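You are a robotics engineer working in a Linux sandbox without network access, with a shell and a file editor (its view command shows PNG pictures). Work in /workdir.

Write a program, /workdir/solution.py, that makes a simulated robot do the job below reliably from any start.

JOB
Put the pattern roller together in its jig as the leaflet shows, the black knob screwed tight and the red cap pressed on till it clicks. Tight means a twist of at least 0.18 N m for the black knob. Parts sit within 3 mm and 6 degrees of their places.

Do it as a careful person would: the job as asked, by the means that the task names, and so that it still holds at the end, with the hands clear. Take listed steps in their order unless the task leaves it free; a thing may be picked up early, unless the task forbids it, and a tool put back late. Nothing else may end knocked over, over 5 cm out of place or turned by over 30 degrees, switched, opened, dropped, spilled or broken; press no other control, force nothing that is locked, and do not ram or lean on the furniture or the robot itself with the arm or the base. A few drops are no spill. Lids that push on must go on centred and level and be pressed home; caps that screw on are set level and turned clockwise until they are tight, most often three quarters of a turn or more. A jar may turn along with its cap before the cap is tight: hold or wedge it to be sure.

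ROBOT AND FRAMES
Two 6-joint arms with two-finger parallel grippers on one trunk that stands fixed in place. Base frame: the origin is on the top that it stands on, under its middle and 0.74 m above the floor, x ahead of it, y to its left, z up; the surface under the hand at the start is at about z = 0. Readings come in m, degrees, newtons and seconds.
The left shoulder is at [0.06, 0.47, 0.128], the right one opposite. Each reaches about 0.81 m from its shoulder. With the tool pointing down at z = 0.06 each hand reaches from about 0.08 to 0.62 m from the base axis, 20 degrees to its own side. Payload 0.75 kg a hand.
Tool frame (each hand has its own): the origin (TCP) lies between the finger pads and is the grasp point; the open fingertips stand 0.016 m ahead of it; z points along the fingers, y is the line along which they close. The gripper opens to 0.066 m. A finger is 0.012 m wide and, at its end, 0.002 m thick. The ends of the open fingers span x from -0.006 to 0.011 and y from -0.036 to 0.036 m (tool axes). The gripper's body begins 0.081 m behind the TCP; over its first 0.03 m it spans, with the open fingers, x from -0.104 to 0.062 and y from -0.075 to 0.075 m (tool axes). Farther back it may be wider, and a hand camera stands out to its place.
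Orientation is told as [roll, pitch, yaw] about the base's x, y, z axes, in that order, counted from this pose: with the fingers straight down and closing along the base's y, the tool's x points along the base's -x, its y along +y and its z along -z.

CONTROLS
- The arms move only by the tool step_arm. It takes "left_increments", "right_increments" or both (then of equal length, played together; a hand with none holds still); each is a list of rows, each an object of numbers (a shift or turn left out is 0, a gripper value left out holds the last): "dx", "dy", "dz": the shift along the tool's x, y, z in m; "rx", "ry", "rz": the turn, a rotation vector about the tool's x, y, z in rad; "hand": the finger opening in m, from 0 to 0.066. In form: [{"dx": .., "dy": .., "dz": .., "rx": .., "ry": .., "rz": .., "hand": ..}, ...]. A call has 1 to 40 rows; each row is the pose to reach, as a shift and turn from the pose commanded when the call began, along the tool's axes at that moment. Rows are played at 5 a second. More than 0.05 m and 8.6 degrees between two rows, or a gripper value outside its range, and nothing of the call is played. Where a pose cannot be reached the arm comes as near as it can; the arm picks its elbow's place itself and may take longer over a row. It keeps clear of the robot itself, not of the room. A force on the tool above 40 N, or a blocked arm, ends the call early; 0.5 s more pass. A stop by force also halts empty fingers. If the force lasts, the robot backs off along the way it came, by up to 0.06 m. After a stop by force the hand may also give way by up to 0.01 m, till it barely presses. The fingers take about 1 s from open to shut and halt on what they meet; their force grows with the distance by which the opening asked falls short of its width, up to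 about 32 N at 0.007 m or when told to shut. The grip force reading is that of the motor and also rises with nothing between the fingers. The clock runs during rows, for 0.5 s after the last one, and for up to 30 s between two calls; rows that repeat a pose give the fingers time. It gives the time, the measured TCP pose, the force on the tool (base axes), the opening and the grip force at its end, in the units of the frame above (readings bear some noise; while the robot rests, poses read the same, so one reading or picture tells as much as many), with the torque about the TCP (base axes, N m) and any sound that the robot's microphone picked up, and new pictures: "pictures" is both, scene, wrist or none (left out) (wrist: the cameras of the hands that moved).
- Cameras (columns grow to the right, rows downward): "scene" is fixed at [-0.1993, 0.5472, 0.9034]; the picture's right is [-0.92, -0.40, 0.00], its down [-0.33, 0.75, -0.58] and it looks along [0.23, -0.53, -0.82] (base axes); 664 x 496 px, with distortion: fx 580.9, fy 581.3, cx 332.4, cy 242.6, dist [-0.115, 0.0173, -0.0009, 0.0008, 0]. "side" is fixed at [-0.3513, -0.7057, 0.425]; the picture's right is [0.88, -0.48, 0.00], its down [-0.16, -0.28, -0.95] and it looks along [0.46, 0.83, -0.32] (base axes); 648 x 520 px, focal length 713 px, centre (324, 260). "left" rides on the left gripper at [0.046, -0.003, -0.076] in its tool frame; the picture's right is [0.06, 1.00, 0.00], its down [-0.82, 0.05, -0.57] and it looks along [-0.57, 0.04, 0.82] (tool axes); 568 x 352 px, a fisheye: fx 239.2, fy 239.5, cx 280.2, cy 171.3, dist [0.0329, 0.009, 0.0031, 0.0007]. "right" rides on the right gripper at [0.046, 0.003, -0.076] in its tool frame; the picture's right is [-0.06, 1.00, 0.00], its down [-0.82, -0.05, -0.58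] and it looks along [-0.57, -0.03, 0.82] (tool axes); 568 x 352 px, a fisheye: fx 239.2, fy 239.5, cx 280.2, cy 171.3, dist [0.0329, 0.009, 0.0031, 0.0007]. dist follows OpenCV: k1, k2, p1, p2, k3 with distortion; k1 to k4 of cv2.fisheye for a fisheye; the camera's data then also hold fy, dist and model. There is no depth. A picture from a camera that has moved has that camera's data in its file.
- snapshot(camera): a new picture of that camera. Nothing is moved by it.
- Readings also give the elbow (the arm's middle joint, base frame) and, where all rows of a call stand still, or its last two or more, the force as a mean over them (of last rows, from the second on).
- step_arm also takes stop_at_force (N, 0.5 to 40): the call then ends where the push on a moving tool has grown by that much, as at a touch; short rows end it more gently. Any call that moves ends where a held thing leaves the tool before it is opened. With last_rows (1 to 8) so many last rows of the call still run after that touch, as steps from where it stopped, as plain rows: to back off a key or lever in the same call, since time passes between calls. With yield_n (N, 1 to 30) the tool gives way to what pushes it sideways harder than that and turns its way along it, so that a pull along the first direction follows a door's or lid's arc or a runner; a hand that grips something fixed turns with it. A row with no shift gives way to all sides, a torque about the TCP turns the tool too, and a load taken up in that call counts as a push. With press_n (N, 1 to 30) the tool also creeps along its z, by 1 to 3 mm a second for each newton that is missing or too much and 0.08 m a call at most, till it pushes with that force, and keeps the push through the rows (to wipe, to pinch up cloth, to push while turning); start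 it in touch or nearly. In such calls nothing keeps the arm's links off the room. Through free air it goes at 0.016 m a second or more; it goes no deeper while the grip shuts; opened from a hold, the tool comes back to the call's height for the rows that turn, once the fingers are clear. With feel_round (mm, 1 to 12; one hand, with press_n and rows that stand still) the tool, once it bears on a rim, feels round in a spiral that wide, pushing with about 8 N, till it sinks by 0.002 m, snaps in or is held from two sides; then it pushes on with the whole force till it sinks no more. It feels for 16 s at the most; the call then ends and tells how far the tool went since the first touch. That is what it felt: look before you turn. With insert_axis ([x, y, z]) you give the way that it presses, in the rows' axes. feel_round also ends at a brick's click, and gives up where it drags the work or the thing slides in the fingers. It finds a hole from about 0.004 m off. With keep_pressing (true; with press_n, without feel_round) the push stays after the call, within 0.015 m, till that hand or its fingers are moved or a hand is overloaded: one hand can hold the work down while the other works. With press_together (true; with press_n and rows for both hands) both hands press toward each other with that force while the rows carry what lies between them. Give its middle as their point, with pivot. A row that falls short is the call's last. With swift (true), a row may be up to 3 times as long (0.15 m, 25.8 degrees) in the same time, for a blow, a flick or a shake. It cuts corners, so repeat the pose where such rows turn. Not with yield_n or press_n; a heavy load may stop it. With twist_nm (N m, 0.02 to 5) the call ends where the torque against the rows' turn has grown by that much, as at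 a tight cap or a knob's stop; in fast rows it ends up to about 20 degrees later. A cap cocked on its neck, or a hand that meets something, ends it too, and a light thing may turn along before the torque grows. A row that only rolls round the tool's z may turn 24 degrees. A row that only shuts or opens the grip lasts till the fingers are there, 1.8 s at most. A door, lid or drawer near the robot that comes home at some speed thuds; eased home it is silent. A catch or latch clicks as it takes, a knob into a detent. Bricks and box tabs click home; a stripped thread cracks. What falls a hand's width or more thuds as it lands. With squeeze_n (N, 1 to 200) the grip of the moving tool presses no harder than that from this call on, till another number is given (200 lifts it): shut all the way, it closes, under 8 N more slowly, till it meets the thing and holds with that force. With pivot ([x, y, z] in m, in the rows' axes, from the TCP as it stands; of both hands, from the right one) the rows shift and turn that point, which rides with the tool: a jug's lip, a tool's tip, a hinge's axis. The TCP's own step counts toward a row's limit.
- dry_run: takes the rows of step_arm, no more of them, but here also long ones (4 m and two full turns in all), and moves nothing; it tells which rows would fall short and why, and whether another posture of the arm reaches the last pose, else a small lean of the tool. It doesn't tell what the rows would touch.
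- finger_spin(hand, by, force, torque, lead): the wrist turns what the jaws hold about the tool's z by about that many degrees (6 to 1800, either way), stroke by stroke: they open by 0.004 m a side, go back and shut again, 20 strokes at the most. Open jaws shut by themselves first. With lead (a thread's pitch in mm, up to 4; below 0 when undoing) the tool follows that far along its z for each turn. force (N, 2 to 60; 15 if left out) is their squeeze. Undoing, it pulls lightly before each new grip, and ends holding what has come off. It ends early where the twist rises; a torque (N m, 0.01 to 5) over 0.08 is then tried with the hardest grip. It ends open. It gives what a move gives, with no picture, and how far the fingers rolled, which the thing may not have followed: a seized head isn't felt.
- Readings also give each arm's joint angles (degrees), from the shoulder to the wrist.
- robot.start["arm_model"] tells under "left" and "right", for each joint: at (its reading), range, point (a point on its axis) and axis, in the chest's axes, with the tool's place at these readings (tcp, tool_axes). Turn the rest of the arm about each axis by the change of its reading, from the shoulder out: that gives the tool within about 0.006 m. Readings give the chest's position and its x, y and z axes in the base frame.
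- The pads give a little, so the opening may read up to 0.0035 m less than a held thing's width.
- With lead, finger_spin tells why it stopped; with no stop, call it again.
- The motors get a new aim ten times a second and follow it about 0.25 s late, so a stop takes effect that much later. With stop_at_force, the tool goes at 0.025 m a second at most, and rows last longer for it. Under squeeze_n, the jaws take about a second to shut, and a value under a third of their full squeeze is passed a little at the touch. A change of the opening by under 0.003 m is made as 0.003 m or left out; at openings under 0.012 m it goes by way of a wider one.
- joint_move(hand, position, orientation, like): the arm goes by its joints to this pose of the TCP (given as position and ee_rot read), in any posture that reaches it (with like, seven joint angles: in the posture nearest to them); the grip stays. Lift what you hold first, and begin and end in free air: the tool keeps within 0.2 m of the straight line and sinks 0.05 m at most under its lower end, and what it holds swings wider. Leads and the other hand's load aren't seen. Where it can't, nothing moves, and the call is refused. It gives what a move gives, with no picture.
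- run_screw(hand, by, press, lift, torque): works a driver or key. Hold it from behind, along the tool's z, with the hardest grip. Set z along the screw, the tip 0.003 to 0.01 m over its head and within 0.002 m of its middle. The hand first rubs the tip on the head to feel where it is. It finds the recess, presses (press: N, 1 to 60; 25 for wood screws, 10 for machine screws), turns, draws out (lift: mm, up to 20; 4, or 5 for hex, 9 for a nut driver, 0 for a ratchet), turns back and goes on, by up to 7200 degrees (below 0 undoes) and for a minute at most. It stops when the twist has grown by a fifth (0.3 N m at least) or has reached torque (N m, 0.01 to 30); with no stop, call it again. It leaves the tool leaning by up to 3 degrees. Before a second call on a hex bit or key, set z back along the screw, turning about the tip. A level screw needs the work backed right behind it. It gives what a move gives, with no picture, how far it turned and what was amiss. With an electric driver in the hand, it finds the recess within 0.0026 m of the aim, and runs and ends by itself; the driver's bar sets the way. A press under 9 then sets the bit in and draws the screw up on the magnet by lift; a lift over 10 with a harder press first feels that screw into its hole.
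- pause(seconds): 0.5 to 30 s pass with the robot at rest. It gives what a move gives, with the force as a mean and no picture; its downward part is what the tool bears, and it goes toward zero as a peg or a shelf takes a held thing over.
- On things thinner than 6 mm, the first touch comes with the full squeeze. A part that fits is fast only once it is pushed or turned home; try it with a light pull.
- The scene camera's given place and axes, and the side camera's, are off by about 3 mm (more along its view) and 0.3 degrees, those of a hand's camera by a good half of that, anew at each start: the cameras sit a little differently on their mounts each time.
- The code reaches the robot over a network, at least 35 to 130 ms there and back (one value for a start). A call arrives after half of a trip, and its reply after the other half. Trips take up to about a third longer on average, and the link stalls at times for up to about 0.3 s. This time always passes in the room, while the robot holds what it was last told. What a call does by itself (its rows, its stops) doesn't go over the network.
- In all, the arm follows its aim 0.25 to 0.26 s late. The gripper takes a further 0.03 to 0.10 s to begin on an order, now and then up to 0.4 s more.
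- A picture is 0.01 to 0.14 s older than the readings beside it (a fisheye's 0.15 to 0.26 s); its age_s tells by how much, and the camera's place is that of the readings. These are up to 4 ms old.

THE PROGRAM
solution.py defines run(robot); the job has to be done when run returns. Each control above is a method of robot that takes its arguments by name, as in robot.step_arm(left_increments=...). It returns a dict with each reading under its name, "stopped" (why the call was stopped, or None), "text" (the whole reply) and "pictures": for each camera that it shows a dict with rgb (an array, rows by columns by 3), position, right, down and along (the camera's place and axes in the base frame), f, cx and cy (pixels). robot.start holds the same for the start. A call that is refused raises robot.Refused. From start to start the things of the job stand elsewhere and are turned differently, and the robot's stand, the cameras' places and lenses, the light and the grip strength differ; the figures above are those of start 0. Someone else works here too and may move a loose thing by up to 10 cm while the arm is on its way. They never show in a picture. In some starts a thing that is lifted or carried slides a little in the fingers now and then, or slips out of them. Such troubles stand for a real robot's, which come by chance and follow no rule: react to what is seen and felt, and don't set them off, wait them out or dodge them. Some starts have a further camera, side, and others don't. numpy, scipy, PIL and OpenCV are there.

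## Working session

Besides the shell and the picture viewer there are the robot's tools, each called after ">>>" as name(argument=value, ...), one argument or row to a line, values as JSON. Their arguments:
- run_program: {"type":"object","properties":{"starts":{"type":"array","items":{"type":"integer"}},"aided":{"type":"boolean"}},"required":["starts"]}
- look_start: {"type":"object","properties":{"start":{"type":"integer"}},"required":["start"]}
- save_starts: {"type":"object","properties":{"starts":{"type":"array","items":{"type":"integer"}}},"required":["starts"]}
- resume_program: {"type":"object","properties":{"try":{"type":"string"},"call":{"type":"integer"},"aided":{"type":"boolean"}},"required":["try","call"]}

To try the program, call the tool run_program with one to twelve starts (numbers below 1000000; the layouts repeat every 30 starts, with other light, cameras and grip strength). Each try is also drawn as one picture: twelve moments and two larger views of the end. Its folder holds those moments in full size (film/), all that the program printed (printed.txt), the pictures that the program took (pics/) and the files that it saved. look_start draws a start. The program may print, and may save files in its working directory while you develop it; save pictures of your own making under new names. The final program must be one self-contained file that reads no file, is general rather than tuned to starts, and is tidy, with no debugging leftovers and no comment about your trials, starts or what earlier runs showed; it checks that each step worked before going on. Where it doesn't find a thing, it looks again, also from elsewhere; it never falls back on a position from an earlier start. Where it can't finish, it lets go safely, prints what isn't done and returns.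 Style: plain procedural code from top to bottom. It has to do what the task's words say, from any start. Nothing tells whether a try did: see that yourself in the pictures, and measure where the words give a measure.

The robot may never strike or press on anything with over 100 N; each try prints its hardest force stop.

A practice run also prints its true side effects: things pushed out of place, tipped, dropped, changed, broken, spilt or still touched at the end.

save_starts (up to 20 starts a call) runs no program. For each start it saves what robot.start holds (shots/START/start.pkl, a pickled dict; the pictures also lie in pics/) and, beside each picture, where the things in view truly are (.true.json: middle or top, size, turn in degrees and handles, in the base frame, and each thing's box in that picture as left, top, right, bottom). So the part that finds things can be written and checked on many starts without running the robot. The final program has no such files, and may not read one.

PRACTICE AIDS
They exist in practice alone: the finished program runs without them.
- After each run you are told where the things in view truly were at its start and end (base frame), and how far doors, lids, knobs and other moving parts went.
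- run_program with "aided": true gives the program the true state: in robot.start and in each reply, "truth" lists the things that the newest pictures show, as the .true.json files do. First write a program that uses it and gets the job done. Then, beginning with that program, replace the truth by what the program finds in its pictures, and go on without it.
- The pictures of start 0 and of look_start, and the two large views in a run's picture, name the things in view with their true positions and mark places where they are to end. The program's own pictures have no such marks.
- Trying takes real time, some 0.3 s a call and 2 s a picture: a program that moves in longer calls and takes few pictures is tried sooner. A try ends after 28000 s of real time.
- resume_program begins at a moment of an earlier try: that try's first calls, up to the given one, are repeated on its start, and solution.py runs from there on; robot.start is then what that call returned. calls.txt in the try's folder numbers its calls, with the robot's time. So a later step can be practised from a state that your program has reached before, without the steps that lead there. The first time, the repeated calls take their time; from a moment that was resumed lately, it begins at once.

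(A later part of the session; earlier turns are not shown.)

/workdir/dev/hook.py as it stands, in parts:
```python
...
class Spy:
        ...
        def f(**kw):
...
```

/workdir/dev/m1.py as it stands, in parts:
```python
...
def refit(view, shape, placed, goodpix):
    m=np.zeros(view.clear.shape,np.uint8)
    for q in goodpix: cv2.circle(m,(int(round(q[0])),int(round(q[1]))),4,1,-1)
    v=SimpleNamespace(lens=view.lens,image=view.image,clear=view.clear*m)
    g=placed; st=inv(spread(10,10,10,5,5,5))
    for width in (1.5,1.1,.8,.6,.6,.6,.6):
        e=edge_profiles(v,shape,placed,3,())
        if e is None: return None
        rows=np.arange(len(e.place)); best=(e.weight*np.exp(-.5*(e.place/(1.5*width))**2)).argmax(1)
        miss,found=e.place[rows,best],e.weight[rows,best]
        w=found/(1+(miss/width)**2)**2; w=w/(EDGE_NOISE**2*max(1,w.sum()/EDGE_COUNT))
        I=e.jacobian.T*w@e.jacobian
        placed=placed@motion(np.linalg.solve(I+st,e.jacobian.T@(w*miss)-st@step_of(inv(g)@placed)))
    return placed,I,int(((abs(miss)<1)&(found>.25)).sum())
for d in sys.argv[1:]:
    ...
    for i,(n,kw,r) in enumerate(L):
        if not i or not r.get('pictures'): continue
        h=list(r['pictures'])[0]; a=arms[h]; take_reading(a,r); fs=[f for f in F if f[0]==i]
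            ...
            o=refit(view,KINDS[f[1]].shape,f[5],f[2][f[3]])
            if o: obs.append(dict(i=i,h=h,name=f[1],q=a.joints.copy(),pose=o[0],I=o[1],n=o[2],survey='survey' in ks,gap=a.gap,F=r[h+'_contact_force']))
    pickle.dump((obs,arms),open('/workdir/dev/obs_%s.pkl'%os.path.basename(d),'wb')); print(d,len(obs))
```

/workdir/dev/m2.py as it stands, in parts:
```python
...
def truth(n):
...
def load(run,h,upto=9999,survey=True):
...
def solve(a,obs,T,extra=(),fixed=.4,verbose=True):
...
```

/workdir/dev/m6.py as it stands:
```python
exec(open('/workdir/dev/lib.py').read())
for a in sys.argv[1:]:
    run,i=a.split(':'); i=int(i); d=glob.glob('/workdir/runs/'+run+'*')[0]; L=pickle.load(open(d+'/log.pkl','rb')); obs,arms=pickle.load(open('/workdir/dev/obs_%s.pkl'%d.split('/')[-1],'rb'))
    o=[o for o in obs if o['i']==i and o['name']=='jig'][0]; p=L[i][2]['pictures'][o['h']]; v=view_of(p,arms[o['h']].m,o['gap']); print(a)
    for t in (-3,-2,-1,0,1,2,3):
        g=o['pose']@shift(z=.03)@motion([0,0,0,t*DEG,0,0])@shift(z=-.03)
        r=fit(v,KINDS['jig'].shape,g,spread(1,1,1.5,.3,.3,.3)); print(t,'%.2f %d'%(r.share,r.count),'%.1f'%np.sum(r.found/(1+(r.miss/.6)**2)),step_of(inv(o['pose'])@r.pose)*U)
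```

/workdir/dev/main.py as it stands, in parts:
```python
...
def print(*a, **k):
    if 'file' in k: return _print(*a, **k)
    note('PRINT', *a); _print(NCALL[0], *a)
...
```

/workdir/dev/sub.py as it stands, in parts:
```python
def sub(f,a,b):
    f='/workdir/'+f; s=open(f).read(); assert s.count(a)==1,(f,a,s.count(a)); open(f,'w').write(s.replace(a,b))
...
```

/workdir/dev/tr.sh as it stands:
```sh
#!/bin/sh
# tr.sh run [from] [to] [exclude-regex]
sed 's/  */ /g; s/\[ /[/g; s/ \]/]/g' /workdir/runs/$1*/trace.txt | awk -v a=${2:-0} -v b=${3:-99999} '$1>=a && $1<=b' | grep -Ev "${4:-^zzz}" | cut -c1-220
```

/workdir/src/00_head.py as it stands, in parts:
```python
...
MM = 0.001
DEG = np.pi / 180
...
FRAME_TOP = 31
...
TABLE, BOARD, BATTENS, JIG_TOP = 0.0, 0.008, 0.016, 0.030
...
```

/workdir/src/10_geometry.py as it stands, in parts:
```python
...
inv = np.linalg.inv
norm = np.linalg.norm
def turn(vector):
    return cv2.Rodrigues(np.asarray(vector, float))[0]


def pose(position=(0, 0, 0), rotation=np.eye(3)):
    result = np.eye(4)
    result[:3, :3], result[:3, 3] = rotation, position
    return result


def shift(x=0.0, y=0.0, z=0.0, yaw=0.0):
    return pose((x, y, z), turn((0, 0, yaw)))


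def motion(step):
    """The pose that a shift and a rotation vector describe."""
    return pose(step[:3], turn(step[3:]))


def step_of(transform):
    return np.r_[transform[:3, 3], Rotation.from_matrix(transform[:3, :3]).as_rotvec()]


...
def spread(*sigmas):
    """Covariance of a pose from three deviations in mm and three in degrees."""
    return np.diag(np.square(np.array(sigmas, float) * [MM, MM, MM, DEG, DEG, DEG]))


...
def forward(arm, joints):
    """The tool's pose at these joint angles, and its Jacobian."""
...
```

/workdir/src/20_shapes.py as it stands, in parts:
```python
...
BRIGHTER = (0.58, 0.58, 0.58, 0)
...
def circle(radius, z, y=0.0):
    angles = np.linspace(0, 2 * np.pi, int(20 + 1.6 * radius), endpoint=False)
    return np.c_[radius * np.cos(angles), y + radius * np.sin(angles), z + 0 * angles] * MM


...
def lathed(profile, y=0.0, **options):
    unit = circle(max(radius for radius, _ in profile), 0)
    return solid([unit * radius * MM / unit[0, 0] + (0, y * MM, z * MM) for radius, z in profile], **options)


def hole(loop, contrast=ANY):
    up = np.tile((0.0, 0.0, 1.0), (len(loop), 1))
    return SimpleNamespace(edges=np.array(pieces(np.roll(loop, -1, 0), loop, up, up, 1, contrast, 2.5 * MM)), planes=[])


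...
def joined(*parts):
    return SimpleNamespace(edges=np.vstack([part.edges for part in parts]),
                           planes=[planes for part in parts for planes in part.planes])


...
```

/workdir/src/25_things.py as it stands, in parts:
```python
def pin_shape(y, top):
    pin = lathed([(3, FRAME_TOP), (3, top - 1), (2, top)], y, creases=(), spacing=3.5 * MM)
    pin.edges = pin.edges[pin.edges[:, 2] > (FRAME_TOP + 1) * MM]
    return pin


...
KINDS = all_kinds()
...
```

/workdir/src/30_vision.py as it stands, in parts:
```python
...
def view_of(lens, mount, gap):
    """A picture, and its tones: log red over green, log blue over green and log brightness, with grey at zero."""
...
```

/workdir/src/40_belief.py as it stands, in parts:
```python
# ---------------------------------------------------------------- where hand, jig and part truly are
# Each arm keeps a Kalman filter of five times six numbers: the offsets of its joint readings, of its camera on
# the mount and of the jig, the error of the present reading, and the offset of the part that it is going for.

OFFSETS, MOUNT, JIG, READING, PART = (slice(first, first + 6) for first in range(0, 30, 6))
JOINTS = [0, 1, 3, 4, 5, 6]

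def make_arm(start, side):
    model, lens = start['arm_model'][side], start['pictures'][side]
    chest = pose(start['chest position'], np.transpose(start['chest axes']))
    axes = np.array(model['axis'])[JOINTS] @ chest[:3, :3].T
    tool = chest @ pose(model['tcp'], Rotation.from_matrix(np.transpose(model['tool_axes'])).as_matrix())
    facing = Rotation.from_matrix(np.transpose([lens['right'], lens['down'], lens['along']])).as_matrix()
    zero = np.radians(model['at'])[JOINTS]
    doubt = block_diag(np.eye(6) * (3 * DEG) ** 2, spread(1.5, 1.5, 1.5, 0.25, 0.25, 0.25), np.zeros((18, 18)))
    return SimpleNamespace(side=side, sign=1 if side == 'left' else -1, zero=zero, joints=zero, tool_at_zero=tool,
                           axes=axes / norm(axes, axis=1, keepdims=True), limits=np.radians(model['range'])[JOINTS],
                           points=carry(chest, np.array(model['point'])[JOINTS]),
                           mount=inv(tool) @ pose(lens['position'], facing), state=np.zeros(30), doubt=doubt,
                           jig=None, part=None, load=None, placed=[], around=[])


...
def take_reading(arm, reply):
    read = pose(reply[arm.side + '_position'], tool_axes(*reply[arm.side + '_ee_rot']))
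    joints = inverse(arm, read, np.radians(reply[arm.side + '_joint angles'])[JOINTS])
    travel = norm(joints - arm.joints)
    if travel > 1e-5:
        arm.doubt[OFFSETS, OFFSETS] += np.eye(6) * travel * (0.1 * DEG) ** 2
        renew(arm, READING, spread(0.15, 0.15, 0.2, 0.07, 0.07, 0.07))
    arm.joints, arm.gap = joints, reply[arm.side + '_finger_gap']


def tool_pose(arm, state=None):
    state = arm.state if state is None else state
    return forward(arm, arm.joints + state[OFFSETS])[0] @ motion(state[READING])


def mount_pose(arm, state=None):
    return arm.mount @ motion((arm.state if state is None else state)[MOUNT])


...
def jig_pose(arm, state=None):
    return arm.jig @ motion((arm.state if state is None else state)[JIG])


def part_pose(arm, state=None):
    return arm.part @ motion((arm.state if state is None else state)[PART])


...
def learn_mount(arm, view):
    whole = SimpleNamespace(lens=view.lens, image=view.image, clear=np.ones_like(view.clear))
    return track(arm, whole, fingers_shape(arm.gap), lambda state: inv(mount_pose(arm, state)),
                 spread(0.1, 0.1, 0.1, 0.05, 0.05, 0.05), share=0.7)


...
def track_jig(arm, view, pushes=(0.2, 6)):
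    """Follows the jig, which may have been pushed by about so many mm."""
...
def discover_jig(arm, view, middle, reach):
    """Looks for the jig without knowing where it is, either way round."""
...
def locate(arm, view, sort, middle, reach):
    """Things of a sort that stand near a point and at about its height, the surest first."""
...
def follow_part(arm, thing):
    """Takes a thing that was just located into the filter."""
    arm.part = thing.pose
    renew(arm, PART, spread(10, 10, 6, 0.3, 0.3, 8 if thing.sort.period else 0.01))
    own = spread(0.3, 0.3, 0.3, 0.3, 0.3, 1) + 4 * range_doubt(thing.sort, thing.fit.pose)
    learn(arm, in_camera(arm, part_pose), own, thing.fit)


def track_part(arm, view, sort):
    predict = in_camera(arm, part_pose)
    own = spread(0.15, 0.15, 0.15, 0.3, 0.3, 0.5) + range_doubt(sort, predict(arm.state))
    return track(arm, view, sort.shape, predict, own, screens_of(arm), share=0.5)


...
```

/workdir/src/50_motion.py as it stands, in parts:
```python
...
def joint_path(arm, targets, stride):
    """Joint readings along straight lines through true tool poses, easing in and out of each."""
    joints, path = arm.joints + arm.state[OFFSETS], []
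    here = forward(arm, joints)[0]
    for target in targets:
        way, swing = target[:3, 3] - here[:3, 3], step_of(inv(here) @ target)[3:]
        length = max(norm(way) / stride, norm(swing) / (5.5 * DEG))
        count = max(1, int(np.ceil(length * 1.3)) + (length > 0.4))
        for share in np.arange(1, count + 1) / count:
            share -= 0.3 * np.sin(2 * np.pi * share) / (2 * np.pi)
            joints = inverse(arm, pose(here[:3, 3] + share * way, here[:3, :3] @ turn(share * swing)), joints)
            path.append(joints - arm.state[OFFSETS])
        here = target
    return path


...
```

View /workdir/dev/a.png

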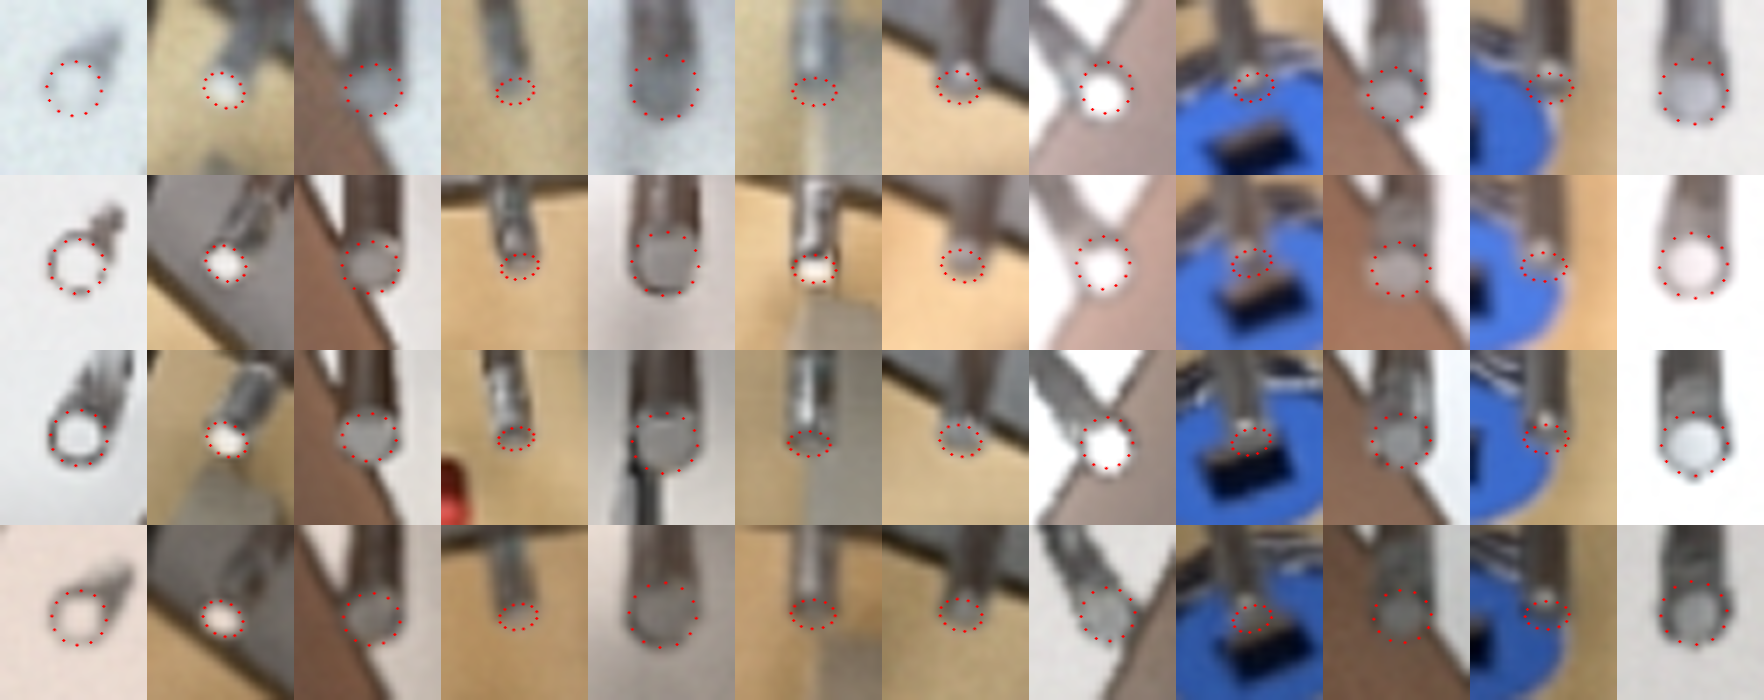

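```bash
cd /workdir; cat dev/sub.py; python - <<'P'
import sys; sys.path.insert(0,'dev')
from sub import *
sub('src/25_things.py','''    pin = lathed([(3, FRAME_TOP), (3, top - 1), (2, top)], y, creases=(), spacing=3.5 * MM)
    pin.edges = pin.edges[pin.edges[:, 2] > (FRAME_TOP + 1) * MM]
    return pin
''','''    pin = lathed([(3, FRAME_TOP), (3, top - 0.8), (2.3, top)], y, creases=(), spacing=3.5 * MM)
    pin.edges = pin.edges[(pin.edges[:, 2] > (FRAME_TOP + 1) * MM) & (pin.edges[:, 2] < (top - 0.1) * MM)]
    return joined(pin, hole(circle(2.3, top, y)[::-1], BRIGHTER))
''')
P
python dev/m6.py 023_start33:4 023_start33:5 023_start33:7 023_start31:5 023_start31:4 023_start34:5 023_start32:7 023_start38:6
```

```text
def sub(f,a,b):
    f='/workdir/'+f; s=open(f).read(); assert s.count(a)==1,(f,a,s.count(a)); open(f,'w').write(s.replace(a,b))
def between(f,a,b,new):
    f='/workdir/'+f; s=open(f).read(); i=s.index(a); j=s.index(b,i) if b else len(s); open(f,'w').write(s[:i]+new+s[j:])
023_start33:4
-3 0.72 324 227.4 [ 0.05 -1.01  0.83 -2.76  0.09 -0.06]
-2 0.75 338 240.8 [ 0.03 -0.71  0.32 -1.61  0.05 -0.04]
-1 0.83 373 256.7 [ 0.   -0.37  0.11 -0.57  0.03 -0.01]
0 0.83 373 265.1 [-0.01 -0.02 -0.15 -0.02  0.   -0.01]
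1 0.85 381 282.6 [ 0.08  0.46  1.63  1.2  -0.11  0.02]
2 0.93 413 299.3 [ 0.1   0.83  2.37  1.92 -0.14  0.  ]
3 0.92 411 285.3 [ 0.11  1.16  2.51  2.46 -0.17  0.  ]
023_start33:5
-3 0.67 282 202.6 [-0.02 -1.66  1.37 -2.58  0.04 -0.01]
-2 0.68 287 205.2 [-0.02 -0.87  0.72 -1.75  0.03 -0.01]
-1 0.74 307 229.0 [ 0.01 -0.38 -0.   -0.42 -0.01 -0.  ]
0 0.74 308 231.5 [ 0.02 -0.   -0.1  -0.01 -0.01 -0.01]
1 0.84 348 269.1 [ 0.1   0.38  1.99  1.67 -0.12 -0.06]
2 0.89 368 288.8 [ 0.15  0.66  2.13  2.21 -0.18 -0.07]
3 0.89 368 284.9 [ 0.16  0.98  2.09  2.5  -0.2  -0.07]
023_start33:7
-3 0.65 287 215.7 [ 0.14 -2.67 -0.37 -2.66 -0.16  0.07]
-2 0.72 315 234.6 [ 0.09 -1.93  1.13 -1.49 -0.06  0.05]
-1 0.79 349 249.1 [ 0.03 -0.31 -0.14 -0.51 -0.04  0.03]
0 0.79 356 263.7 [-0.   -0.11  0.27  0.24  0.04 -0.02]
1 0.95 424 303.5 [-0.09  0.12  1.7   1.27  0.18 -0.06]
2 0.93 418 307.7 [-0.1   0.32  1.88  1.64  0.21 -0.06]
3 0.85 381 268.7 [-0.12  0.33  2.11  2.6   0.3  -0.08]
023_start31:5
-3 0.66 280 204.5 [-0.04 -1.63  1.05 -2.66  0.1  -0.09]
-2 0.68 288 211.3 [ 0.01 -0.88  0.3  -1.54  0.03 -0.05]
-1 0.73 308 228.5 [-0.01 -0.37 -0.09 -0.62  0.04 -0.03]
0 0.71 303 230.9 [ 0.    0.01  0.03  0.    0.   -0.01]
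1 0.88 370 277.5 [ 0.07  0.33  1.91  1.44 -0.12 -0.01]
2 0.90 377 294.9 [ 0.12  0.61  1.96  1.98 -0.18 -0.  ]
3 0.89 374 285.9 [ 0.13  0.97  1.95  2.25 -0.19 -0.  ]
023_start31:4
-3 0.72 326 215.7 [ 0.05 -1.33  1.62 -2.76  0.06 -0.08]
-2 0.73 330 225.4 [ 0.05 -0.7   1.06 -1.74  0.02 -0.03]
-1 0.78 351 245.6 [ 0.04 -0.45  0.58 -0.54 -0.02 -0.02]
0 0.82 369 252.4 [ 0.01 -0.01 -0.16 -0.02 -0.01 -0.01]
1 0.85 381 273.6 [ 0.09  0.58  1.49  1.43 -0.17 -0.  ]
2 0.89 397 285.9 [ 0.12  0.89  1.89  1.94 -0.23 -0.01]
3 0.89 394 274.2 [ 0.14  1.16  2.23  2.53 -0.26 -0.01]
023_start34:5
-3 0.71 267 196.7 [-0.1  -1.32  1.97 -2.85  0.03 -0.05]
-2 0.79 331 242.1 [-0.02 -0.93  0.6  -1.31 -0.02 -0.01]
-1 0.86 359 274.7 [ 0.   -0.32  0.04 -0.39 -0.01  0.01]
0 0.88 364 286.5 [ 0.   -0.01 -0.04  0.03  0.   -0.  ]
1 0.87 362 279.6 [ 0.01  0.29 -0.05  0.3   0.    0.01]
2 0.75 311 235.0 [ 0.04  1.   -1.08  1.77  0.01  0.03]
3 0.74 309 223.1 [ 0.05  1.61 -1.77  2.93 -0.01  0.04]
023_start32:7
-3 0.73 323 213.2 [ 0.04 -1.63 -0.78 -2.8  -0.15  0.13]
-2 0.75 331 219.5 [ 0.02 -0.92 -1.3  -1.76 -0.11  0.1 ]
-1 0.83 366 247.4 [ 0.02 -0.27  0.05 -0.31 -0.03  0.01]
0 0.83 366 253.7 [-0.01  0.01  0.1  -0.01  0.02  0.01]
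1 0.80 352 244.0 [-0.06  0.33  0.52  0.57  0.09  0.  ]
2 0.74 333 220.8 [-0.08  0.37  1.81  1.94  0.17 -0.04]
3 0.71 321 206.4 [-0.12  0.87  0.96  2.42  0.2  -0.03]
023_start38:6
-3 0.69 285 201.8 [-0.16 -1.84 -0.35 -2.74  0.33  0.1 ]
-2 0.80 332 227.6 [ 0.03 -0.96  0.75 -1.23  0.08  0.04]
-1 0.87 364 253.9 [-0.07 -0.36 -0.11 -0.34  0.12 -0.02]
0 0.86 360 260.2 [-0.03  0.    0.09 -0.02  0.07 -0.03]
1 0.81 338 248.5 [ 0.14  0.49  0.73  0.7  -0.19 -0.01]
2 0.76 316 226.8 [ 0.19  1.33  0.8   1.66 -0.34 -0.  ]
3 0.72 299 214.8 [ 0.2   2.16  0.67  2.68 -0.41  0.02]
```

```bash
cd /workdir; python - <<'P'
import sys; sys.path.insert(0,'dev')
from sub import *
sub('dev/m1.py',"    return placed,I,int(((abs(miss)<1)&(found>.25)).sum())","    return placed,I,int(((abs(miss)<1)&(found>.25)).sum()),np.sum(found/(1+(miss/.6)**2))")
sub('dev/m1.py',"cv2.circle(m,(int(round(q[0])),int(round(q[1]))),4,1,-1)","cv2.circle(m,(int(round(q[0])),int(round(q[1]))),9 if len(goodpix)>280 else 4,1,-1)")
sub('dev/m1.py',"            if o: obs.append","""            if f[1]=='jig' and o and (o[2]>280 or i<64):
                for t in ((1.2,0),(2,0),(-2,0),(0,1.5),(0,-1.5)):
                    o2=refit(view,KINDS['jig'].shape,f[5]@shift(z=.03)@motion([0,0,t[0]*MM,t[0]*DEG,t[1]*DEG,0])@shift(z=-.03),f[2][f[3]])
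                    if o2 and o2[3]>o[3]: o=o2
            if o: obs.append""")
sub('dev/m1.py',"        if not i or not r.get('pictures'): continue","        if not i or not r.get('pictures') or (i>66 and d[-2:] in('31','33')): continue")
P
export OMP_NUM_THREADS=1 OPENBLAS_NUM_THREADS=1
python dev/m1.py 023_start31 023_start32 023_start33 & python dev/m1.py 023_start34 023_start35 023_start38; wait
cat > dev/m3.py <<'P'
import sys; sys.path.insert(0,'/workdir/dev')
from m2 import *
for run,h,upto in [(('023_start31','left',63),('023_start35','left',190),('023_start34','left',190),('023_start35','right',300),('023_start34','right',270)),(('023_start33','left',34),('023_start32','left',190),('023_start38','left',190),('023_start32','right',300),('023_start38','right',300))][int(sys.argv[1])]:
    a,obs,T=load(run,h,upto); print(run,h)
    for extra in ((),('base',)): p,E=solve(a,obs,T,extra)
    for nm in sorted({o['name'] for o in obs}-{'jig'}): print('   ',nm,[round(e[2]*1000,1) for o,e in zip(obs,E) if o['name']==nm and not o['survey']],'survey',[round(e[2]*1000,1) for o,e in zip(obs,E) if o['name']==nm and o['survey']][:3])
P
python dev/m3.py 0 > dev/o0.txt & python dev/m3.py 1 > dev/o1.txt; wait; cat dev/o0.txt dev/o1.txt | sed 's/np.float64//g; s/[()]//g'
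```

```text
/workdir/runs/023_start31 23
/workdir/runs/023_start32 90
/workdir/runs/023_start33 109
/workdir/runs/023_start34 99
/workdir/runs/023_start35 104
/workdir/runs/023_start38 108
023_start31 left
                 cost 337 n 18 off [-2.56 -0.84  0.77  6.35  0.7  -0.48] mount [ 0.27 -0.1   0.02 -0.13 -0.03  0.02]
base             cost 262 n 18 off [-2.38 -0.95  0.91  6.67  0.47 -0.18] mount [-0.28 -0.03  0.11 -0.05  0.16  0.03] 'base', [0.89, 1.93, -0.33, 0.19, -0.08, -0.43]
    blue ring [] survey [3.2]
    collar [-2.9, -0.4] survey []
    orange ring [] survey [-1.2]
    red ring [] survey [1.2]
023_start35 left
                 cost 490 n 45 off [-0.5  -1.01  0.04  0.78  0.96  4.63] mount [ 2.02 -0.09  0.3   0.09 -1.01 -0.16]
base             cost 209 n 45 off [-0.4  -0.77 -0.3   1.03  1.3   4.02] mount [ 0.17 -0.13  0.07 -0.12 -0.08 -0.02] 'base', [0.25, 1.19, 1.5, -0.13, 0.81, -0.05]
    blue ring [0.1, -0.1] survey [1.5, 2.3]
    collar [-3.9, -3.4, 1.8, 2.2] survey []
    orange ring [-0.2, -0.6] survey [-0.3, -1.1, 0.6]
    red ring [-0.7, -0.4] survey [0.9, -1.0, 1.4]
    teal ring [0.2, 0.1] survey [1.2, 0.8]
023_start34 left
                 cost 287 n 43 off [ 0.68  0.31 -0.94 -2.12  1.04  3.58] mount [ 0.79 -0.27  0.38 -0.07 -0.47 -0.1 ]
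base             cost 181 n 43 off [ 0.67  0.47 -1.03 -2.15  1.35  3.22] mount [ 0.06 -0.33  0.05 -0.24 -0.06 -0.03] 'base', [-0.27, -1.36, 1.68, -0.29, 0.47, 0.06]
    blue ring [0.4, 0.2] survey [1.8, 1.2]
    collar [-5.0, -3.5, 2.7, 2.2] survey []
    orange ring [-0.3, 0.0] survey [-1.7, -2.4, -2.4]
    red ring [0.1, -0.1] survey [-0.4, -1.0, -0.1]
    teal ring [-0.1, -0.1] survey [0.8]
023_start35 right
                 cost 206 n 23 off [-0.43 -0.64  0.13  3.16 -0.43 -2.35] mount [ 0.23 -0.52 -0.22 -0.43 -0.04  0.03]
base             cost 132 n 23 off [-0.26 -0.41 -0.29  2.86 -0.53 -2.4 ] mount [ 0.   -0.3  -0.06 -0.28  0.    0.01] 'base', [-0.28, -2.18, 0.48, -0.06, 0.34, -0.51]
    core [-0.3, -0.3] survey []
    grip [-1.2, -1.6] survey []
    ink roller [1.5, 1.5] survey []
    side plate [0.5, 0.0] survey []
023_start34 right
                 cost 201 n 19 off [ 0.98  0.69 -0.28 -0.8  -0.93 -3.11] mount [ 1.45 -0.16  0.   -0.11 -0.69 -0.09]
base             cost 77 n 19 off [ 0.67  0.51 -0.03 -0.78 -1.38 -2.84] mount [ 0.26 -0.17 -0.03 -0.16 -0.16 -0.03] 'base', [-0.45, -0.66, -1.52, -0.46, -0.58, -0.46]
    core [-1.7, -0.9] survey []
    grip [-1.7, -1.6] survey []
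    ink roller [1.8, 1.0] survey []
    side plate [-1.0, -1.3] survey []
023_start33 left
                 cost 73 n 22 off [-0.51 -0.55  0.25  2.34 -0.41  1.38] mount [-0.04 -0.05 -0.   -0.04  0.02 -0.  ]
base             cost 64 n 22 off [-0.38 -0.24 -0.09  2.05 -0.2   1.28] mount [ 0.07 -0.05 -0.01 -0.05 -0.05 -0.01] 'base', [-0.24, -0.06, 1.09, -0.22, 0.21, 0.24]
    blue ring [] survey [1.4, 1.2, 2.7]
    collar [-3.3, -1.7, -4.0, -1.8, -4.7, -0.9] survey []
    orange ring [] survey [-0.6, -0.5, -1.2]
    red ring [] survey [0.8, 1.2, 1.2]
    teal ring [] survey [1.3, 0.7, 0.8]
023_start32 left
                 cost 260 n 40 off [-0.34  0.09 -0.49 -0.81  1.47  2.69] mount [ 1.4  -0.13  0.03 -0.08 -0.61 -0.07]
base             cost 168 n 40 off [-0.21 -0.12 -0.38 -0.58  1.62  2.47] mount [ 0.13 -0.23 -0.06 -0.17 -0.08 -0.02] 'base', [0.41, -0.01, -0.34, 0.01, 0.31, -0.36]
    blue ring [1.0, 0.7] survey [4.3]
    collar [-3.4, -2.8, 3.6, 3.4] survey []
    orange ring [0.8, 1.0] survey [-1.8, -2.5, -1.3]
    red ring [0.8, 0.5] survey [1.3, 1.4, 2.7]
    teal ring [1.0, 0.4] survey []
023_start38 left
                 cost 250 n 43 off [ 0.79  0.33  0.11 -2.35 -0.57  1.75] mount [-0.45  0.03 -0.23 -0.12  0.13 -0.01]
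base             cost 198 n 43 off [ 0.68  0.22  0.36 -2.38 -0.78  1.99] mount [ 0.29 -0.   -0.05 -0.04 -0.2  -0.05] 'base', [-0.13, -0.81, -0.05, 0.03, -0.37, -0.01]
    blue ring [0.6, 0.4] survey [1.3, 3.4]
    collar [-4.8, -2.9, 2.9, 3.3] survey []
    orange ring [] survey [-0.3, -0.8, -0.1]
    red ring [1.2, 0.0] survey [0.6, 0.8, 1.2]
    teal ring [0.5, 0.2] survey [2.3, 2.2, 1.9]
023_start32 right
                 cost 149 n 22 off [ 0.85  0.28 -0.64 -3.16  1.16 -4.5 ] mount [-1.1   1.05  5.09  0.21  0.31  0.23]
base             cost 105 n 22 off [ 0.86 -0.19 -0.2  -3.36  1.23 -4.5 ] mount [0.61 0.25 4.18 0.   0.11 0.04] 'base', [-0.23, 3.04, -0.7, -0.18, 0.54, 0.22]
    core [-1.9, -0.8] survey []
    grip [-1.0, -1.2] survey []
    ink roller [1.8, 1.6] survey []
    side plate [-0.1, -0.5] survey []
023_start38 right
                 cost 184 n 23 off [ 0.82  0.17 -0.59 -0.76 -0.44  1.84] mount [ 0.68 -0.07  0.07 -0.12 -0.25 -0.01]
base             cost 90 n 23 off [ 0.79 -0.18 -0.11 -1.14 -0.92  1.99] mount [-0.12 -0.2   0.03 -0.2   0.09  0.03] 'base', [-0.78, 1.25, -0.17, -0.43, 0.1, -0.53]
    core [-1.2, -1.7] survey []
    grip [-2.5, -2.5] survey []
    ink roller [0.6, 0.0] survey []
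    side plate [-0.1, -0.9] survey []
```

```bash
cd /workdir
python - <<'P'
import sys; sys.path.insert(0,'dev')
from sub import *
sub('src/40_belief.py','''# Each arm keeps a Kalman filter of five times six numbers: the offsets of its joint readings, of its camera on
# the mount and of the jig, the error of the present reading, and the offset of the part that it is going for.

OFFSETS, MOUNT, JIG, READING, PART = (slice(first, first + 6) for first in range(0, 30, 6))
''','''# Each arm keeps a Kalman filter of five times six numbers and two more: the offsets of its joint readings, of its
# camera on the mount and of the jig, the error of the present reading, the offset of the part that it is going for,
# and the lean of its base.

OFFSETS, MOUNT, JIG, READING, PART, LEAN = (slice(first, first + 6) for first in range(0, 36, 6))
''')
sub('src/40_belief.py',"""    doubt = block_diag(np.eye(6) * (3 * DEG) ** 2, spread(1.5, 1.5, 1.5, 0.25, 0.25, 0.25), np.zeros((18, 18)))
""","""    doubt = block_diag(np.diag(np.radians([1.2, 0.7, 0.7, 3.5, 1.5, 3.5]) ** 2), spread(1.7, 1.7, 3.2, 0.25, 0.25, 0.25),
                       np.zeros((18, 18)), np.eye(2) * (0.5 * DEG) ** 2)
""")
sub('src/40_belief.py',"state=np.zeros(30)","state=np.zeros(32)")
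sub('src/40_belief.py',"np.eye(6) * travel * (0.1 * DEG) ** 2","np.eye(6) * travel * (0.06 * DEG) ** 2")
sub('src/40_belief.py','''def tool_pose(arm, state=None):
    state = arm.state if state is None else state
    return forward(arm, arm.joints + state[OFFSETS])[0] @ motion(state[READING])
''','''def base_lean(arm, state):
    rotation, foot = turn((*state[LEAN], 0)), arm.points[0] * (1, 1, 0)
    return pose(foot - rotation @ foot, rotation)


def tool_pose(arm, state=None):
    state = arm.state if state is None else state
    return base_lean(arm, state) @ forward(arm, arm.joints + state[OFFSETS])[0] @ motion(state[READING])
''')
sub('src/50_motion.py','''    for target in targets:
        way, swing''','''    for target in inv(base_lean(arm, arm.state)) @ targets:
        way, swing''')
sub('src/50_motion.py','''    for target in targets:
        if norm(carry''','''    for target in inv(base_lean(arm, arm.state)) @ targets:
        if norm(carry''')
P
cat > dev/r1.py <<'P'
# replay of the start of a run through the present filter
import sys; sys.path.insert(0,'/workdir/dev')
exec(open('/workdir/dev/lib.py').read())
from m2 import truth
LAST=[None]; _f=fit
def fit(*a,**k):
    LAST[0]=_f(*a,**k); return LAST[0]
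for run in sys.argv[1:]:
  d=glob.glob('/workdir/runs/'+run+'*')[0]; L=pickle.load(open(d+'/log.pkl','rb')); s=L[0][2]; T=truth(int(d.split('start')[1]))
  for h in ('left','right'):
    idx=[i for i,(n,kw,r) in enumerate(L) if i and h in r.get('pictures',{})][:7]
    if not idx: continue
    a=make_arm(s,h); take_reading(a,s); V=lambda r:view_of(r['pictures'][h],mount_pose(a),a.gap); ok=learn_mount(a,V(s)); out=['mount %s %.2f'%(ok,LAST[0].share),a.state[MOUNT][:3]*1000]
    for k,i in enumerate(idx):
        take_reading(a,L[i][2]); v=V(L[i][2])
        if k==0: ok=discover_jig(a,v,np.array([.14,0,0]),.2); out.append(ok)
        elif k<4: ok=track_jig(a,v); out.append('%.2f'%LAST[0].share)
        if not ok: break
        if k==3: print(run,h,*out,'jig',step_of(jig_pose(a))*U,'off',a.state[OFFSETS]/DEG,'lean',a.state[LEAN]/DEG); out=[]
        nm='collar' if h=='left' else 'core'
        if k==4:
            th=[t for t in locate(a,v,KINDS[nm],(.11,.26 if h=='left' else -.18,BOARD),.15) if t.merit>.7]; t=max(th,key=lambda t:t.pose[0,3]); follow_part(a,t)
        if k>4: track_part(a,v,KINDS[nm])
        if k>=4: out.append('z %.1f sd %.1f'%(part_pose(a)[2,3]*1000,np.sqrt(a.doubt[26,26])*1000))
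    print('     ',*out)
P
export OMP_NUM_THREADS=1 OPENBLAS_NUM_THREADS=1
python dev/r1.py 023_start31 023_start32 023_start33 > dev/o0.txt 2>&1 & python dev/r1.py 023_start34 023_start35 023_start38 > dev/o1.txt 2>&1; wait; cat dev/o0.txt dev/o1.txt
```

```text
023_start31 left mount True 0.94 [ 0.29  1.22 -0.61] True 0.89 0.88 0.89 jig [115.17  23.06   0.02   0.     0.01  -0.95] off [-1.1  -0.04 -0.06  6.44  0.54 -0.11] lean [-0.07 -0.18]
      z 13.4 sd 5.8 z 7.7 sd 1.8 z 8.2 sd 1.7
023_start32 left mount True 0.99 [ 0.68 -0.32 -2.15] True 0.86 0.84 0.84 jig [119.09  29.55  -0.06  -0.     0.     0.16] off [ 0.24 -0.02 -0.28 -0.25  1.37  2.52] lean [-0.   -0.08]
      z 12.1 sd 5.8 z 8.7 sd 2.0 z 9.2 sd 1.8
023_start32 right mount True 0.97 [ 0.3  -1.34  5.62] True 0.85 0.84 0.87 jig [130.36  25.02  -0.26   0.02  -0.01  -1.26] off [ 0.12 -0.04 -0.49 -2.97  1.54 -4.47] lean [0.02 0.23]
      z 6.9 sd 5.7 z 9.0 sd 3.1 z 8.0 sd 2.1
023_start33 left mount True 1.00 [1.09 0.02 0.07] True 0.89 0.89 0.94 jig [123.96  27.82  -0.02   0.    -0.    -0.23] off [-0.26 -0.14 -0.15  2.18 -0.38  1.32] lean [-0.1   0.09]
      z 13.6 sd 5.7 z 8.4 sd 1.9 z 8.8 sd 1.7
023_start33 right mount True 0.99 [-0.16 -1.26 -0.27] True 0.87 0.85 0.84 jig [120.96  30.54  -0.16   0.01  -0.01  -0.32] off [-0.28 -0.11 -0.21  0.42  1.81 -2.04] lean [0.02 0.1 ]
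      z 7.4 sd 5.6 z 7.6 sd 4.4 z 9.0 sd 2.0
023_start34 left mount True 0.95 [ 0.38  0.35 -0.53] True 0.87 0.83 0.92 jig [122.94  31.25   0.01   0.    -0.     0.49] off [ 0.62  0.   -0.42 -1.59  0.79  3.56] lean [-0.04  0.03]
      z 11.0 sd 5.8 z 8.4 sd 2.0 z 9.0 sd 1.8
023_start34 right mount True 0.98 [ 1.38 -1.49  4.41] True 0.86 0.82 0.88 jig [134.37  28.75   0.06   0.     0.    -0.37] off [-0.03  0.41 -0.12 -1.36 -1.15 -2.68] lean [-0.18 -0.12]
      z 7.0 sd 5.8 z 9.2 sd 2.6 z 8.4 sd 2.0
023_start35 left mount True 0.98 [ 0.56 -0.72  0.4 ] True 0.91 0.89 0.87 jig [117.57  26.11  -0.19  -0.01  -0.01  -0.2 ] off [ 0.16 -0.32 -0.62  1.56  1.21  4.19] lean [-0.17  0.23]
      z 14.9 sd 5.8 z 10.4 sd 1.9 z 10.7 sd 1.7
023_start35 right mount True 0.99 [ 0.03 -1.37  0.62] True 0.90 0.88 0.89 jig [130.53  32.58   0.01  -0.01  -0.02   0.18] off [-0.7  -0.18 -0.57  2.64 -0.49 -2.42] lean [0.13 0.58]
      z 6.9 sd 5.7 z 9.2 sd 2.7 z 8.9 sd 2.0
023_start38 left mount True 0.98 [ 0.53  2.11 -0.66] True 0.87 0.86 0.86 jig [126.97  31.62   0.02  -0.     0.01  -0.  ] off [ 0.53  0.04  0.35 -2.46 -0.58  1.88] lean [ 0.09 -0.17]
      z 11.6 sd 5.8 z 9.7 sd 2.0 z 9.9 sd 1.8
023_start38 right mount True 1.00 [ 1.17 -1.22  3.68] True 0.87 0.82 0.88 jig [128.87  28.81  -0.19   0.02  -0.     0.25] off [ 0.34  0.11 -0.47 -1.05 -0.7   1.59] lean [-0.03  0.02]
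      z 6.0 sd 5.8 z 7.9 sd 2.6 z 8.5 sd 1.9
```

```bash
cd /workdir; sh dev/tr.sh 023_start31 64 152 'mv l c' | cut -c1-200 | head -90
```

```text
64 mv l F [158.2 86.5 164.1] miss [1.1 0.4 -0.5] 0.6 F [0.6, -0.7, -3.6] foot [0.9 56.9 147.7 0.2 -0.1 0.7]
65 mv l F [132.9 354.6 56.5] miss [0.6 -0.1 0.3] 0.5 F [0.0, -1.2, 2.8] foot [1.1 326.1 42. 0. -0.5 5.]
68 mv l F [131.8 354.9 172.8] miss [-0.6 0.6 1.6] 1.6 F [-2.0, -0.2, -3.7] 
69 mv l F [157.3 85.9 172.8] miss [1.4 0. -2.8] 1.2 F [-1.3, 5.6, -1.8] 
69 jig True 0.94/362 [163.2 32.5 -2.9 -0.3 0.1 5.6]
69 PLACED collar False 0.09/6 [-0.4 56.6 31.4 0.1 -0.1 -0.]
70 mv l F [187.8 106.2 172.9] miss [-0.4 0.3 -3.5] 0.8 F [0.3, -7.4, 2.0] 
70 jig True 0.95/349 [163.8 31.3 -2.8 -0.3 0.1 5.5]
70 PLACED collar False 0.13/9 [-0.3 57.3 29.7 -0.1 -0.1 0.]
71 mv l F [148.5 125. 173.] miss [-0.8 0.5 0.9] 0.2 F [1.3, -5.4, 0.9] 
71 jig True 0.95/360 [163.5 31.9 -2.8 -0.3 0.1 5.5]
71 PLACED collar False 0.21/15 [-0.3 57.1 28.5 0.1 -0.1 0.]
72 mv l F [110. 260. 180.] miss [0.3 -0.1 1.6] 0.8 F [0.3, -3.8, 1.4] 
72 survey [('orange ring', [69, 292, 8], 0.95), ('red ring', [78, 207, 8], 0.95), ('collar', [131, 355, 13], 0.91), ('teal ring', [164, 301, 8], 0.88), ('collar', [86, 355, 8], 0.86), ('blue ring', [1
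73 dry every row is in reach
73 plan {'pitch': 17.0, 'swing': 22.998, 'gap': 0.035, 'yaw': 0.025}
74 mv l F [134.3 347. 81.1] miss [1.2 -0.5 1.4] 1.1 F [1.2, -0.7, 3.5] 
74 part True 1.00/102 [131.7 355.7 9.4 -0. 0. -0.]
75 mv l F [135. 348.1 46.8] miss [-0.9 0.4 -0.6] 0.7 F [0.0, -1.2, 3.2] 
75 part True 0.94/102 [131.4 355.4 8.7 -0.2 -0.1 -0.]
76 mv l F [134.7 347.8 35.4] miss [0.1 -0.3 -0.4] 0.3 F [0.6, -0.8, 1.3] 
77 mv l F [134.7 347.8 27.7] miss [0.1 -1.3 0.2] 0.2 F [1.6, -0.5, 2.8] 
78 mv l F [134.7 347.8 25.7] miss [-0.3 -0.8 -0.4] 0.3 F [0.3, -1.2, 2.9] 
80 mv l F [134.3 347.2 60.2] miss [0.1 0.4 0.] 0.1 F [-0.1, 0.6, -4.3] foot [-1.8 325.3 47.5 0.3 -0. -6.8]
80 load True ['0.96/75', '0.96/74'] [-0.2 -0.1 3.1] up [15.1 0.2] yaw 112.1 gap 0.0219
81 mv l F [161.9 81.7 159.3] miss [-0.5 0.7 -3.] 0.5 F [-0.8, 7.7, -3.2] foot [-0.3 57.9 142.1 0.4 -0.2 -0.2]
81 load True ['0.92/72', '0.92/72'] [-0.2 -0. 3.] up [14.9 0.2] yaw 112.1 gap 0.0219
81 jig True 0.99/120 [163. 31.3 -3. -0.2 0.1 5.1]
82 mv l F [162.1 81.4 142.2] miss [-1.1 -0.4 -0.7] 0.3 F [0.2, -1.0, 2.4] foot [-1.2 56.8 127.3 0.2 0.2 -0.1]
82 load True ['0.95/74', '0.96/75'] [-0.2 -0. 3.] up [14.8 0.2] yaw 112.1 gap 0.0219
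82 jig True 0.99/126 [163.3 30.2 -3. -0.2 0.1 5.1]
83 mv l F [162.4 80.3 135.8] miss [0.1 -0.7 0.1] 0.2 F [0.0, -1.5, 1.9] foot [-0. 56.3 121.6 0.2 0.1 -0.]
84 mv l F [162.4 80.3 135.8] miss [0.3 0.3 -2.2] 0.3 F [0.2, -2.9, 1.7] foot [0.3 57.4 119.3 0.3 0.1 0.]
85 mv l F [162.4 80.3 135.8] miss [1. -1.7 -1.9] 0.2 F [0.3, 3.6, -2.9] foot [0.9 55.1 119.5 -0.2 -0.1 0.1]
86 mv l F [162.4 80.3 135.8] miss [-0.1 1.5 -3.4] 0.5 F [1.1, -3.9, -0.4] foot [0. 58.6 118.1 0.5 0. 0.1]
87 mv l F [162.4 80.3 135.8] miss [-0.3 0.3 -0.6] 0.3 F [0.0, 3.0, -3.6] foot [-0.4 57.4 121. 0.3 0.2 0.]
99 load True ['0.96/52', '1.00/53'] [-0. -0. 3.1] up [14.5 0.2] yaw 112.1 gap 0.0219
99 jig True 0.89/141 [163.9 29. -3. -0.2 0.1 5.1]
101 load True ['1.00/54', '1.00/54'] [0. -0.1 3.1] up [14.2 0.1] yaw 112.1 gap 0.0219
101 jig True 0.89/140 [164.1 28.9 -3. -0.2 0.1 5.]
103 load True ['1.00/55', '1.00/55'] [0.1 -0.1 3.1] up [13.9 0.1] yaw 112.1 gap 0.0219
103 jig True 0.94/149 [164.2 28.4 -2.9 -0.2 0.1 5.1]
103 PRINT collar: it sticks above its seat
104 mv l F [163.1 78.5 162.6] miss [0.8 -0.9 -3.1] 0.6 F [1.0, -0.1, -3.2] foot [0.2 56.1 145.2 0.6 0.3 -0.1]
105 mv l F [163.5 78.7 159.4] miss [0.3 -0.5 0.4] 0.2 F [1.5, -7.8, 1.6] foot [0.2 56.5 145.4 -0.1 0.2 0.1]
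105 load True ['0.92/72', '0.95/74'] [-0.1 -0. 3.] up [14. 0.1] yaw 112.1 gap 0.0219
105 jig True 1.00/123 [165.1 27.8 -2.9 -0.2 0.1 5.3]
106 mv l F [164.1 78. 142.4] miss [-0.4 0. 2.6] 0.5 F [0.2, -1.3, 1.9] foot [-0.4 56.9 130.5 -0.5 -0. 0.2]
106 load True ['0.94/73', '0.95/74'] [-0.1 -0. 2.9] up [14.1 0.1] yaw 112.1 gap 0.0219
106 jig True 1.00/124 [164.7 27.9 -2.9 -0.2 0.1 5.3]
107 mv l F [163.7 78. 135.8] miss [0.1 -0.1 0.9] 0.3 F [0.6, -1.7, 1.0] foot [0.1 56.8 122.4 -0.2 -0.1 0.2]
119 load True ['0.98/56', '1.00/56'] [0.1 -0. 3.] up [14. 0.1] yaw 112.1 gap 0.0219
119 jig True 0.92/146 [164.7 27.8 -2.9 -0.2 0.1 5.2]
121 load True ['1.00/56', '1.00/58'] [0.1 -0. 3.] up [13.8 0.] yaw 112.1 gap 0.0219
121 jig True 0.96/151 [164.8 27.7 -2.9 -0.2 0.1 5.1]
123 load True ['1.00/55', '1.00/56'] [0.1 -0. 3.] up [13.7 0.] yaw 112.1 gap 0.0219
123 jig True 0.96/150 [164.9 27.6 -2.9 -0.2 0.1 5.2]
123 PRINT collar: it sticks above its seat
124 mv l F [163.5 77.7 162.6] miss [1. 1.1 -0.1] 0.1 F [-0.9, 0.4, -4.3] foot [0.5 57.9 148. -0.2 -0.1 -0.1]
125 mv l F [134.7 347.8 45.6] miss [0.3 -1.2 2.9] 0.9 F [0.5, 0.0, 2.6] foot [-3.6 328. 35.1 -0.5 -0.5 -6.1]
126 mv l F [134.7 347.8 45.6] miss [0.4 0.3 -0.6] 0.1 F [0.2, -0.6, 0.9] foot [-3.4 329.7 31.7 0.1 -0.1 -6.7]
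129 mv l F [135.1 347.4 171.7] miss [-0.8 -0.5 2.5] 1.2 F [-0.1, -0.3, -4.5] 
130 mv l F [160. 81.3 172.9] miss [1.6 -1.7 -7.4] 1.0 F [-0.5, 5.6, -2.1] 
130 jig True 0.99/381 [165.1 27. -2.8 -0.2 0.1 5.4]
130 PLACED collar False 0.15/11 [-0.1 56.7 31.9 0.1 -0. -0.]
131 mv l F [190. 100.7 172.9] miss [0.9 -0.2 -4.9] 0.6 F [1.6, -6.3, 1.5] 
131 jig True 0.94/346 [165.3 27. -2.8 -0.2 0.1 5.4]
131 PLACED collar False 0.10/7 [-0.2 57.3 29.7 -0.1 -0.1 0.]
132 mv l F [150.2 120.7 172.9] miss [-0.6 -0.2 -0.7] 0.7 F [1.0, -6.6, 1.2] 
132 jig True 0.96/362 [164.8 27.2 -2.8 -0.2 0.1 5.5]
132 PLACED collar False 0.22/15 [0.5 57.2 28.7 -0.1 0.1 0.]
133 mv l F [110. 260. 180.] miss [-0.5 0.2 2.8] 0.5 F [1.9, -4.9, 1.7] 
133 survey [('red ring', [78, 203, 6], 0.96), ('orange ring', [70, 288, 6], 0.95), ('teal ring', [165, 297, 7], 0.93), ('collar', [130, 352, 12], 0.93), ('blue ring', [173, 212, 7], 0.83), ('collar', 
134 dry every row is in reach
134 plan {'pitch': 17.0, 'swing': 22.446, 'gap': 0.035, 'yaw': 0.037}
135 mv l F [133.3 344.3 80.2] miss [0.6 1. -0.2] 0.2 F [0.4, -0.4, 2.7] 
135 part True 1.00/102 [131.3 355.1 2.9 -0. 0. -0.]
136 mv l F [134.4 347.5 40.3] miss [-0.9 -0.3 0.6] 0.3 F [-0.1, -1.6, 2.2] 
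136 part True 0.99/107 [131.1 355.2 3.5 -0.1 -0. -0.]
137 mv l F [134.2 347.6 27.5] miss [-0.4 0.4 -0.7] 0.3 F [0.6, -0.2, 1.6] 
138 mv l F [134.2 347.6 19.8] miss [0.1 -0.6 2.8] 0.2 F [-1.9, -0.5, 18.1] 
139 mv l F [134.2 347.6 17.8] miss [0.1 -0.6 4.6] 0.2 F [-3.9, 3.3, 36.7] 
140 TEXT step_arm stopped in row 2 (left hand): the force on the tool passed its limit at 40 N (the readings are from after the stop); the commanded pose is now the measured one ['stops so far: 1, the
140 PRINT collar: stopped in row 2 (left hand): the force on the tool passed its limit at 40 N (the readings are from after the stop); the commanded pose is now the measured one
141 TEXT step_arm None ['stops so far: 1, the hardest at 40 N']
142 TEXT step_arm None ['stops so far: 1, the hardest at 40 N']
142 mv l F [133.8 346.6 159.2] miss [-0. -0.6 -0.1] 0.5 F [-0.3, 0.6, -4.0] 
143 TEXT joint_move None ['stops so far: 1, the hardest at 40 N']
144 mv l F [110. 260. 180.] miss [-0.3 0.1 -3.8] 0.8 F [0.2, 3.6, -2.8] 
144 survey [('collar', [91, 353, 6], 0.95), ('red ring', [79, 207, 7], 0.95), ('orange ring', [72, 291, 6], 0.95), ('collar', [134, 353, 13], 0.93), ('blue ring', [173, 214, 7], 0.86), ('teal ring', [
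```

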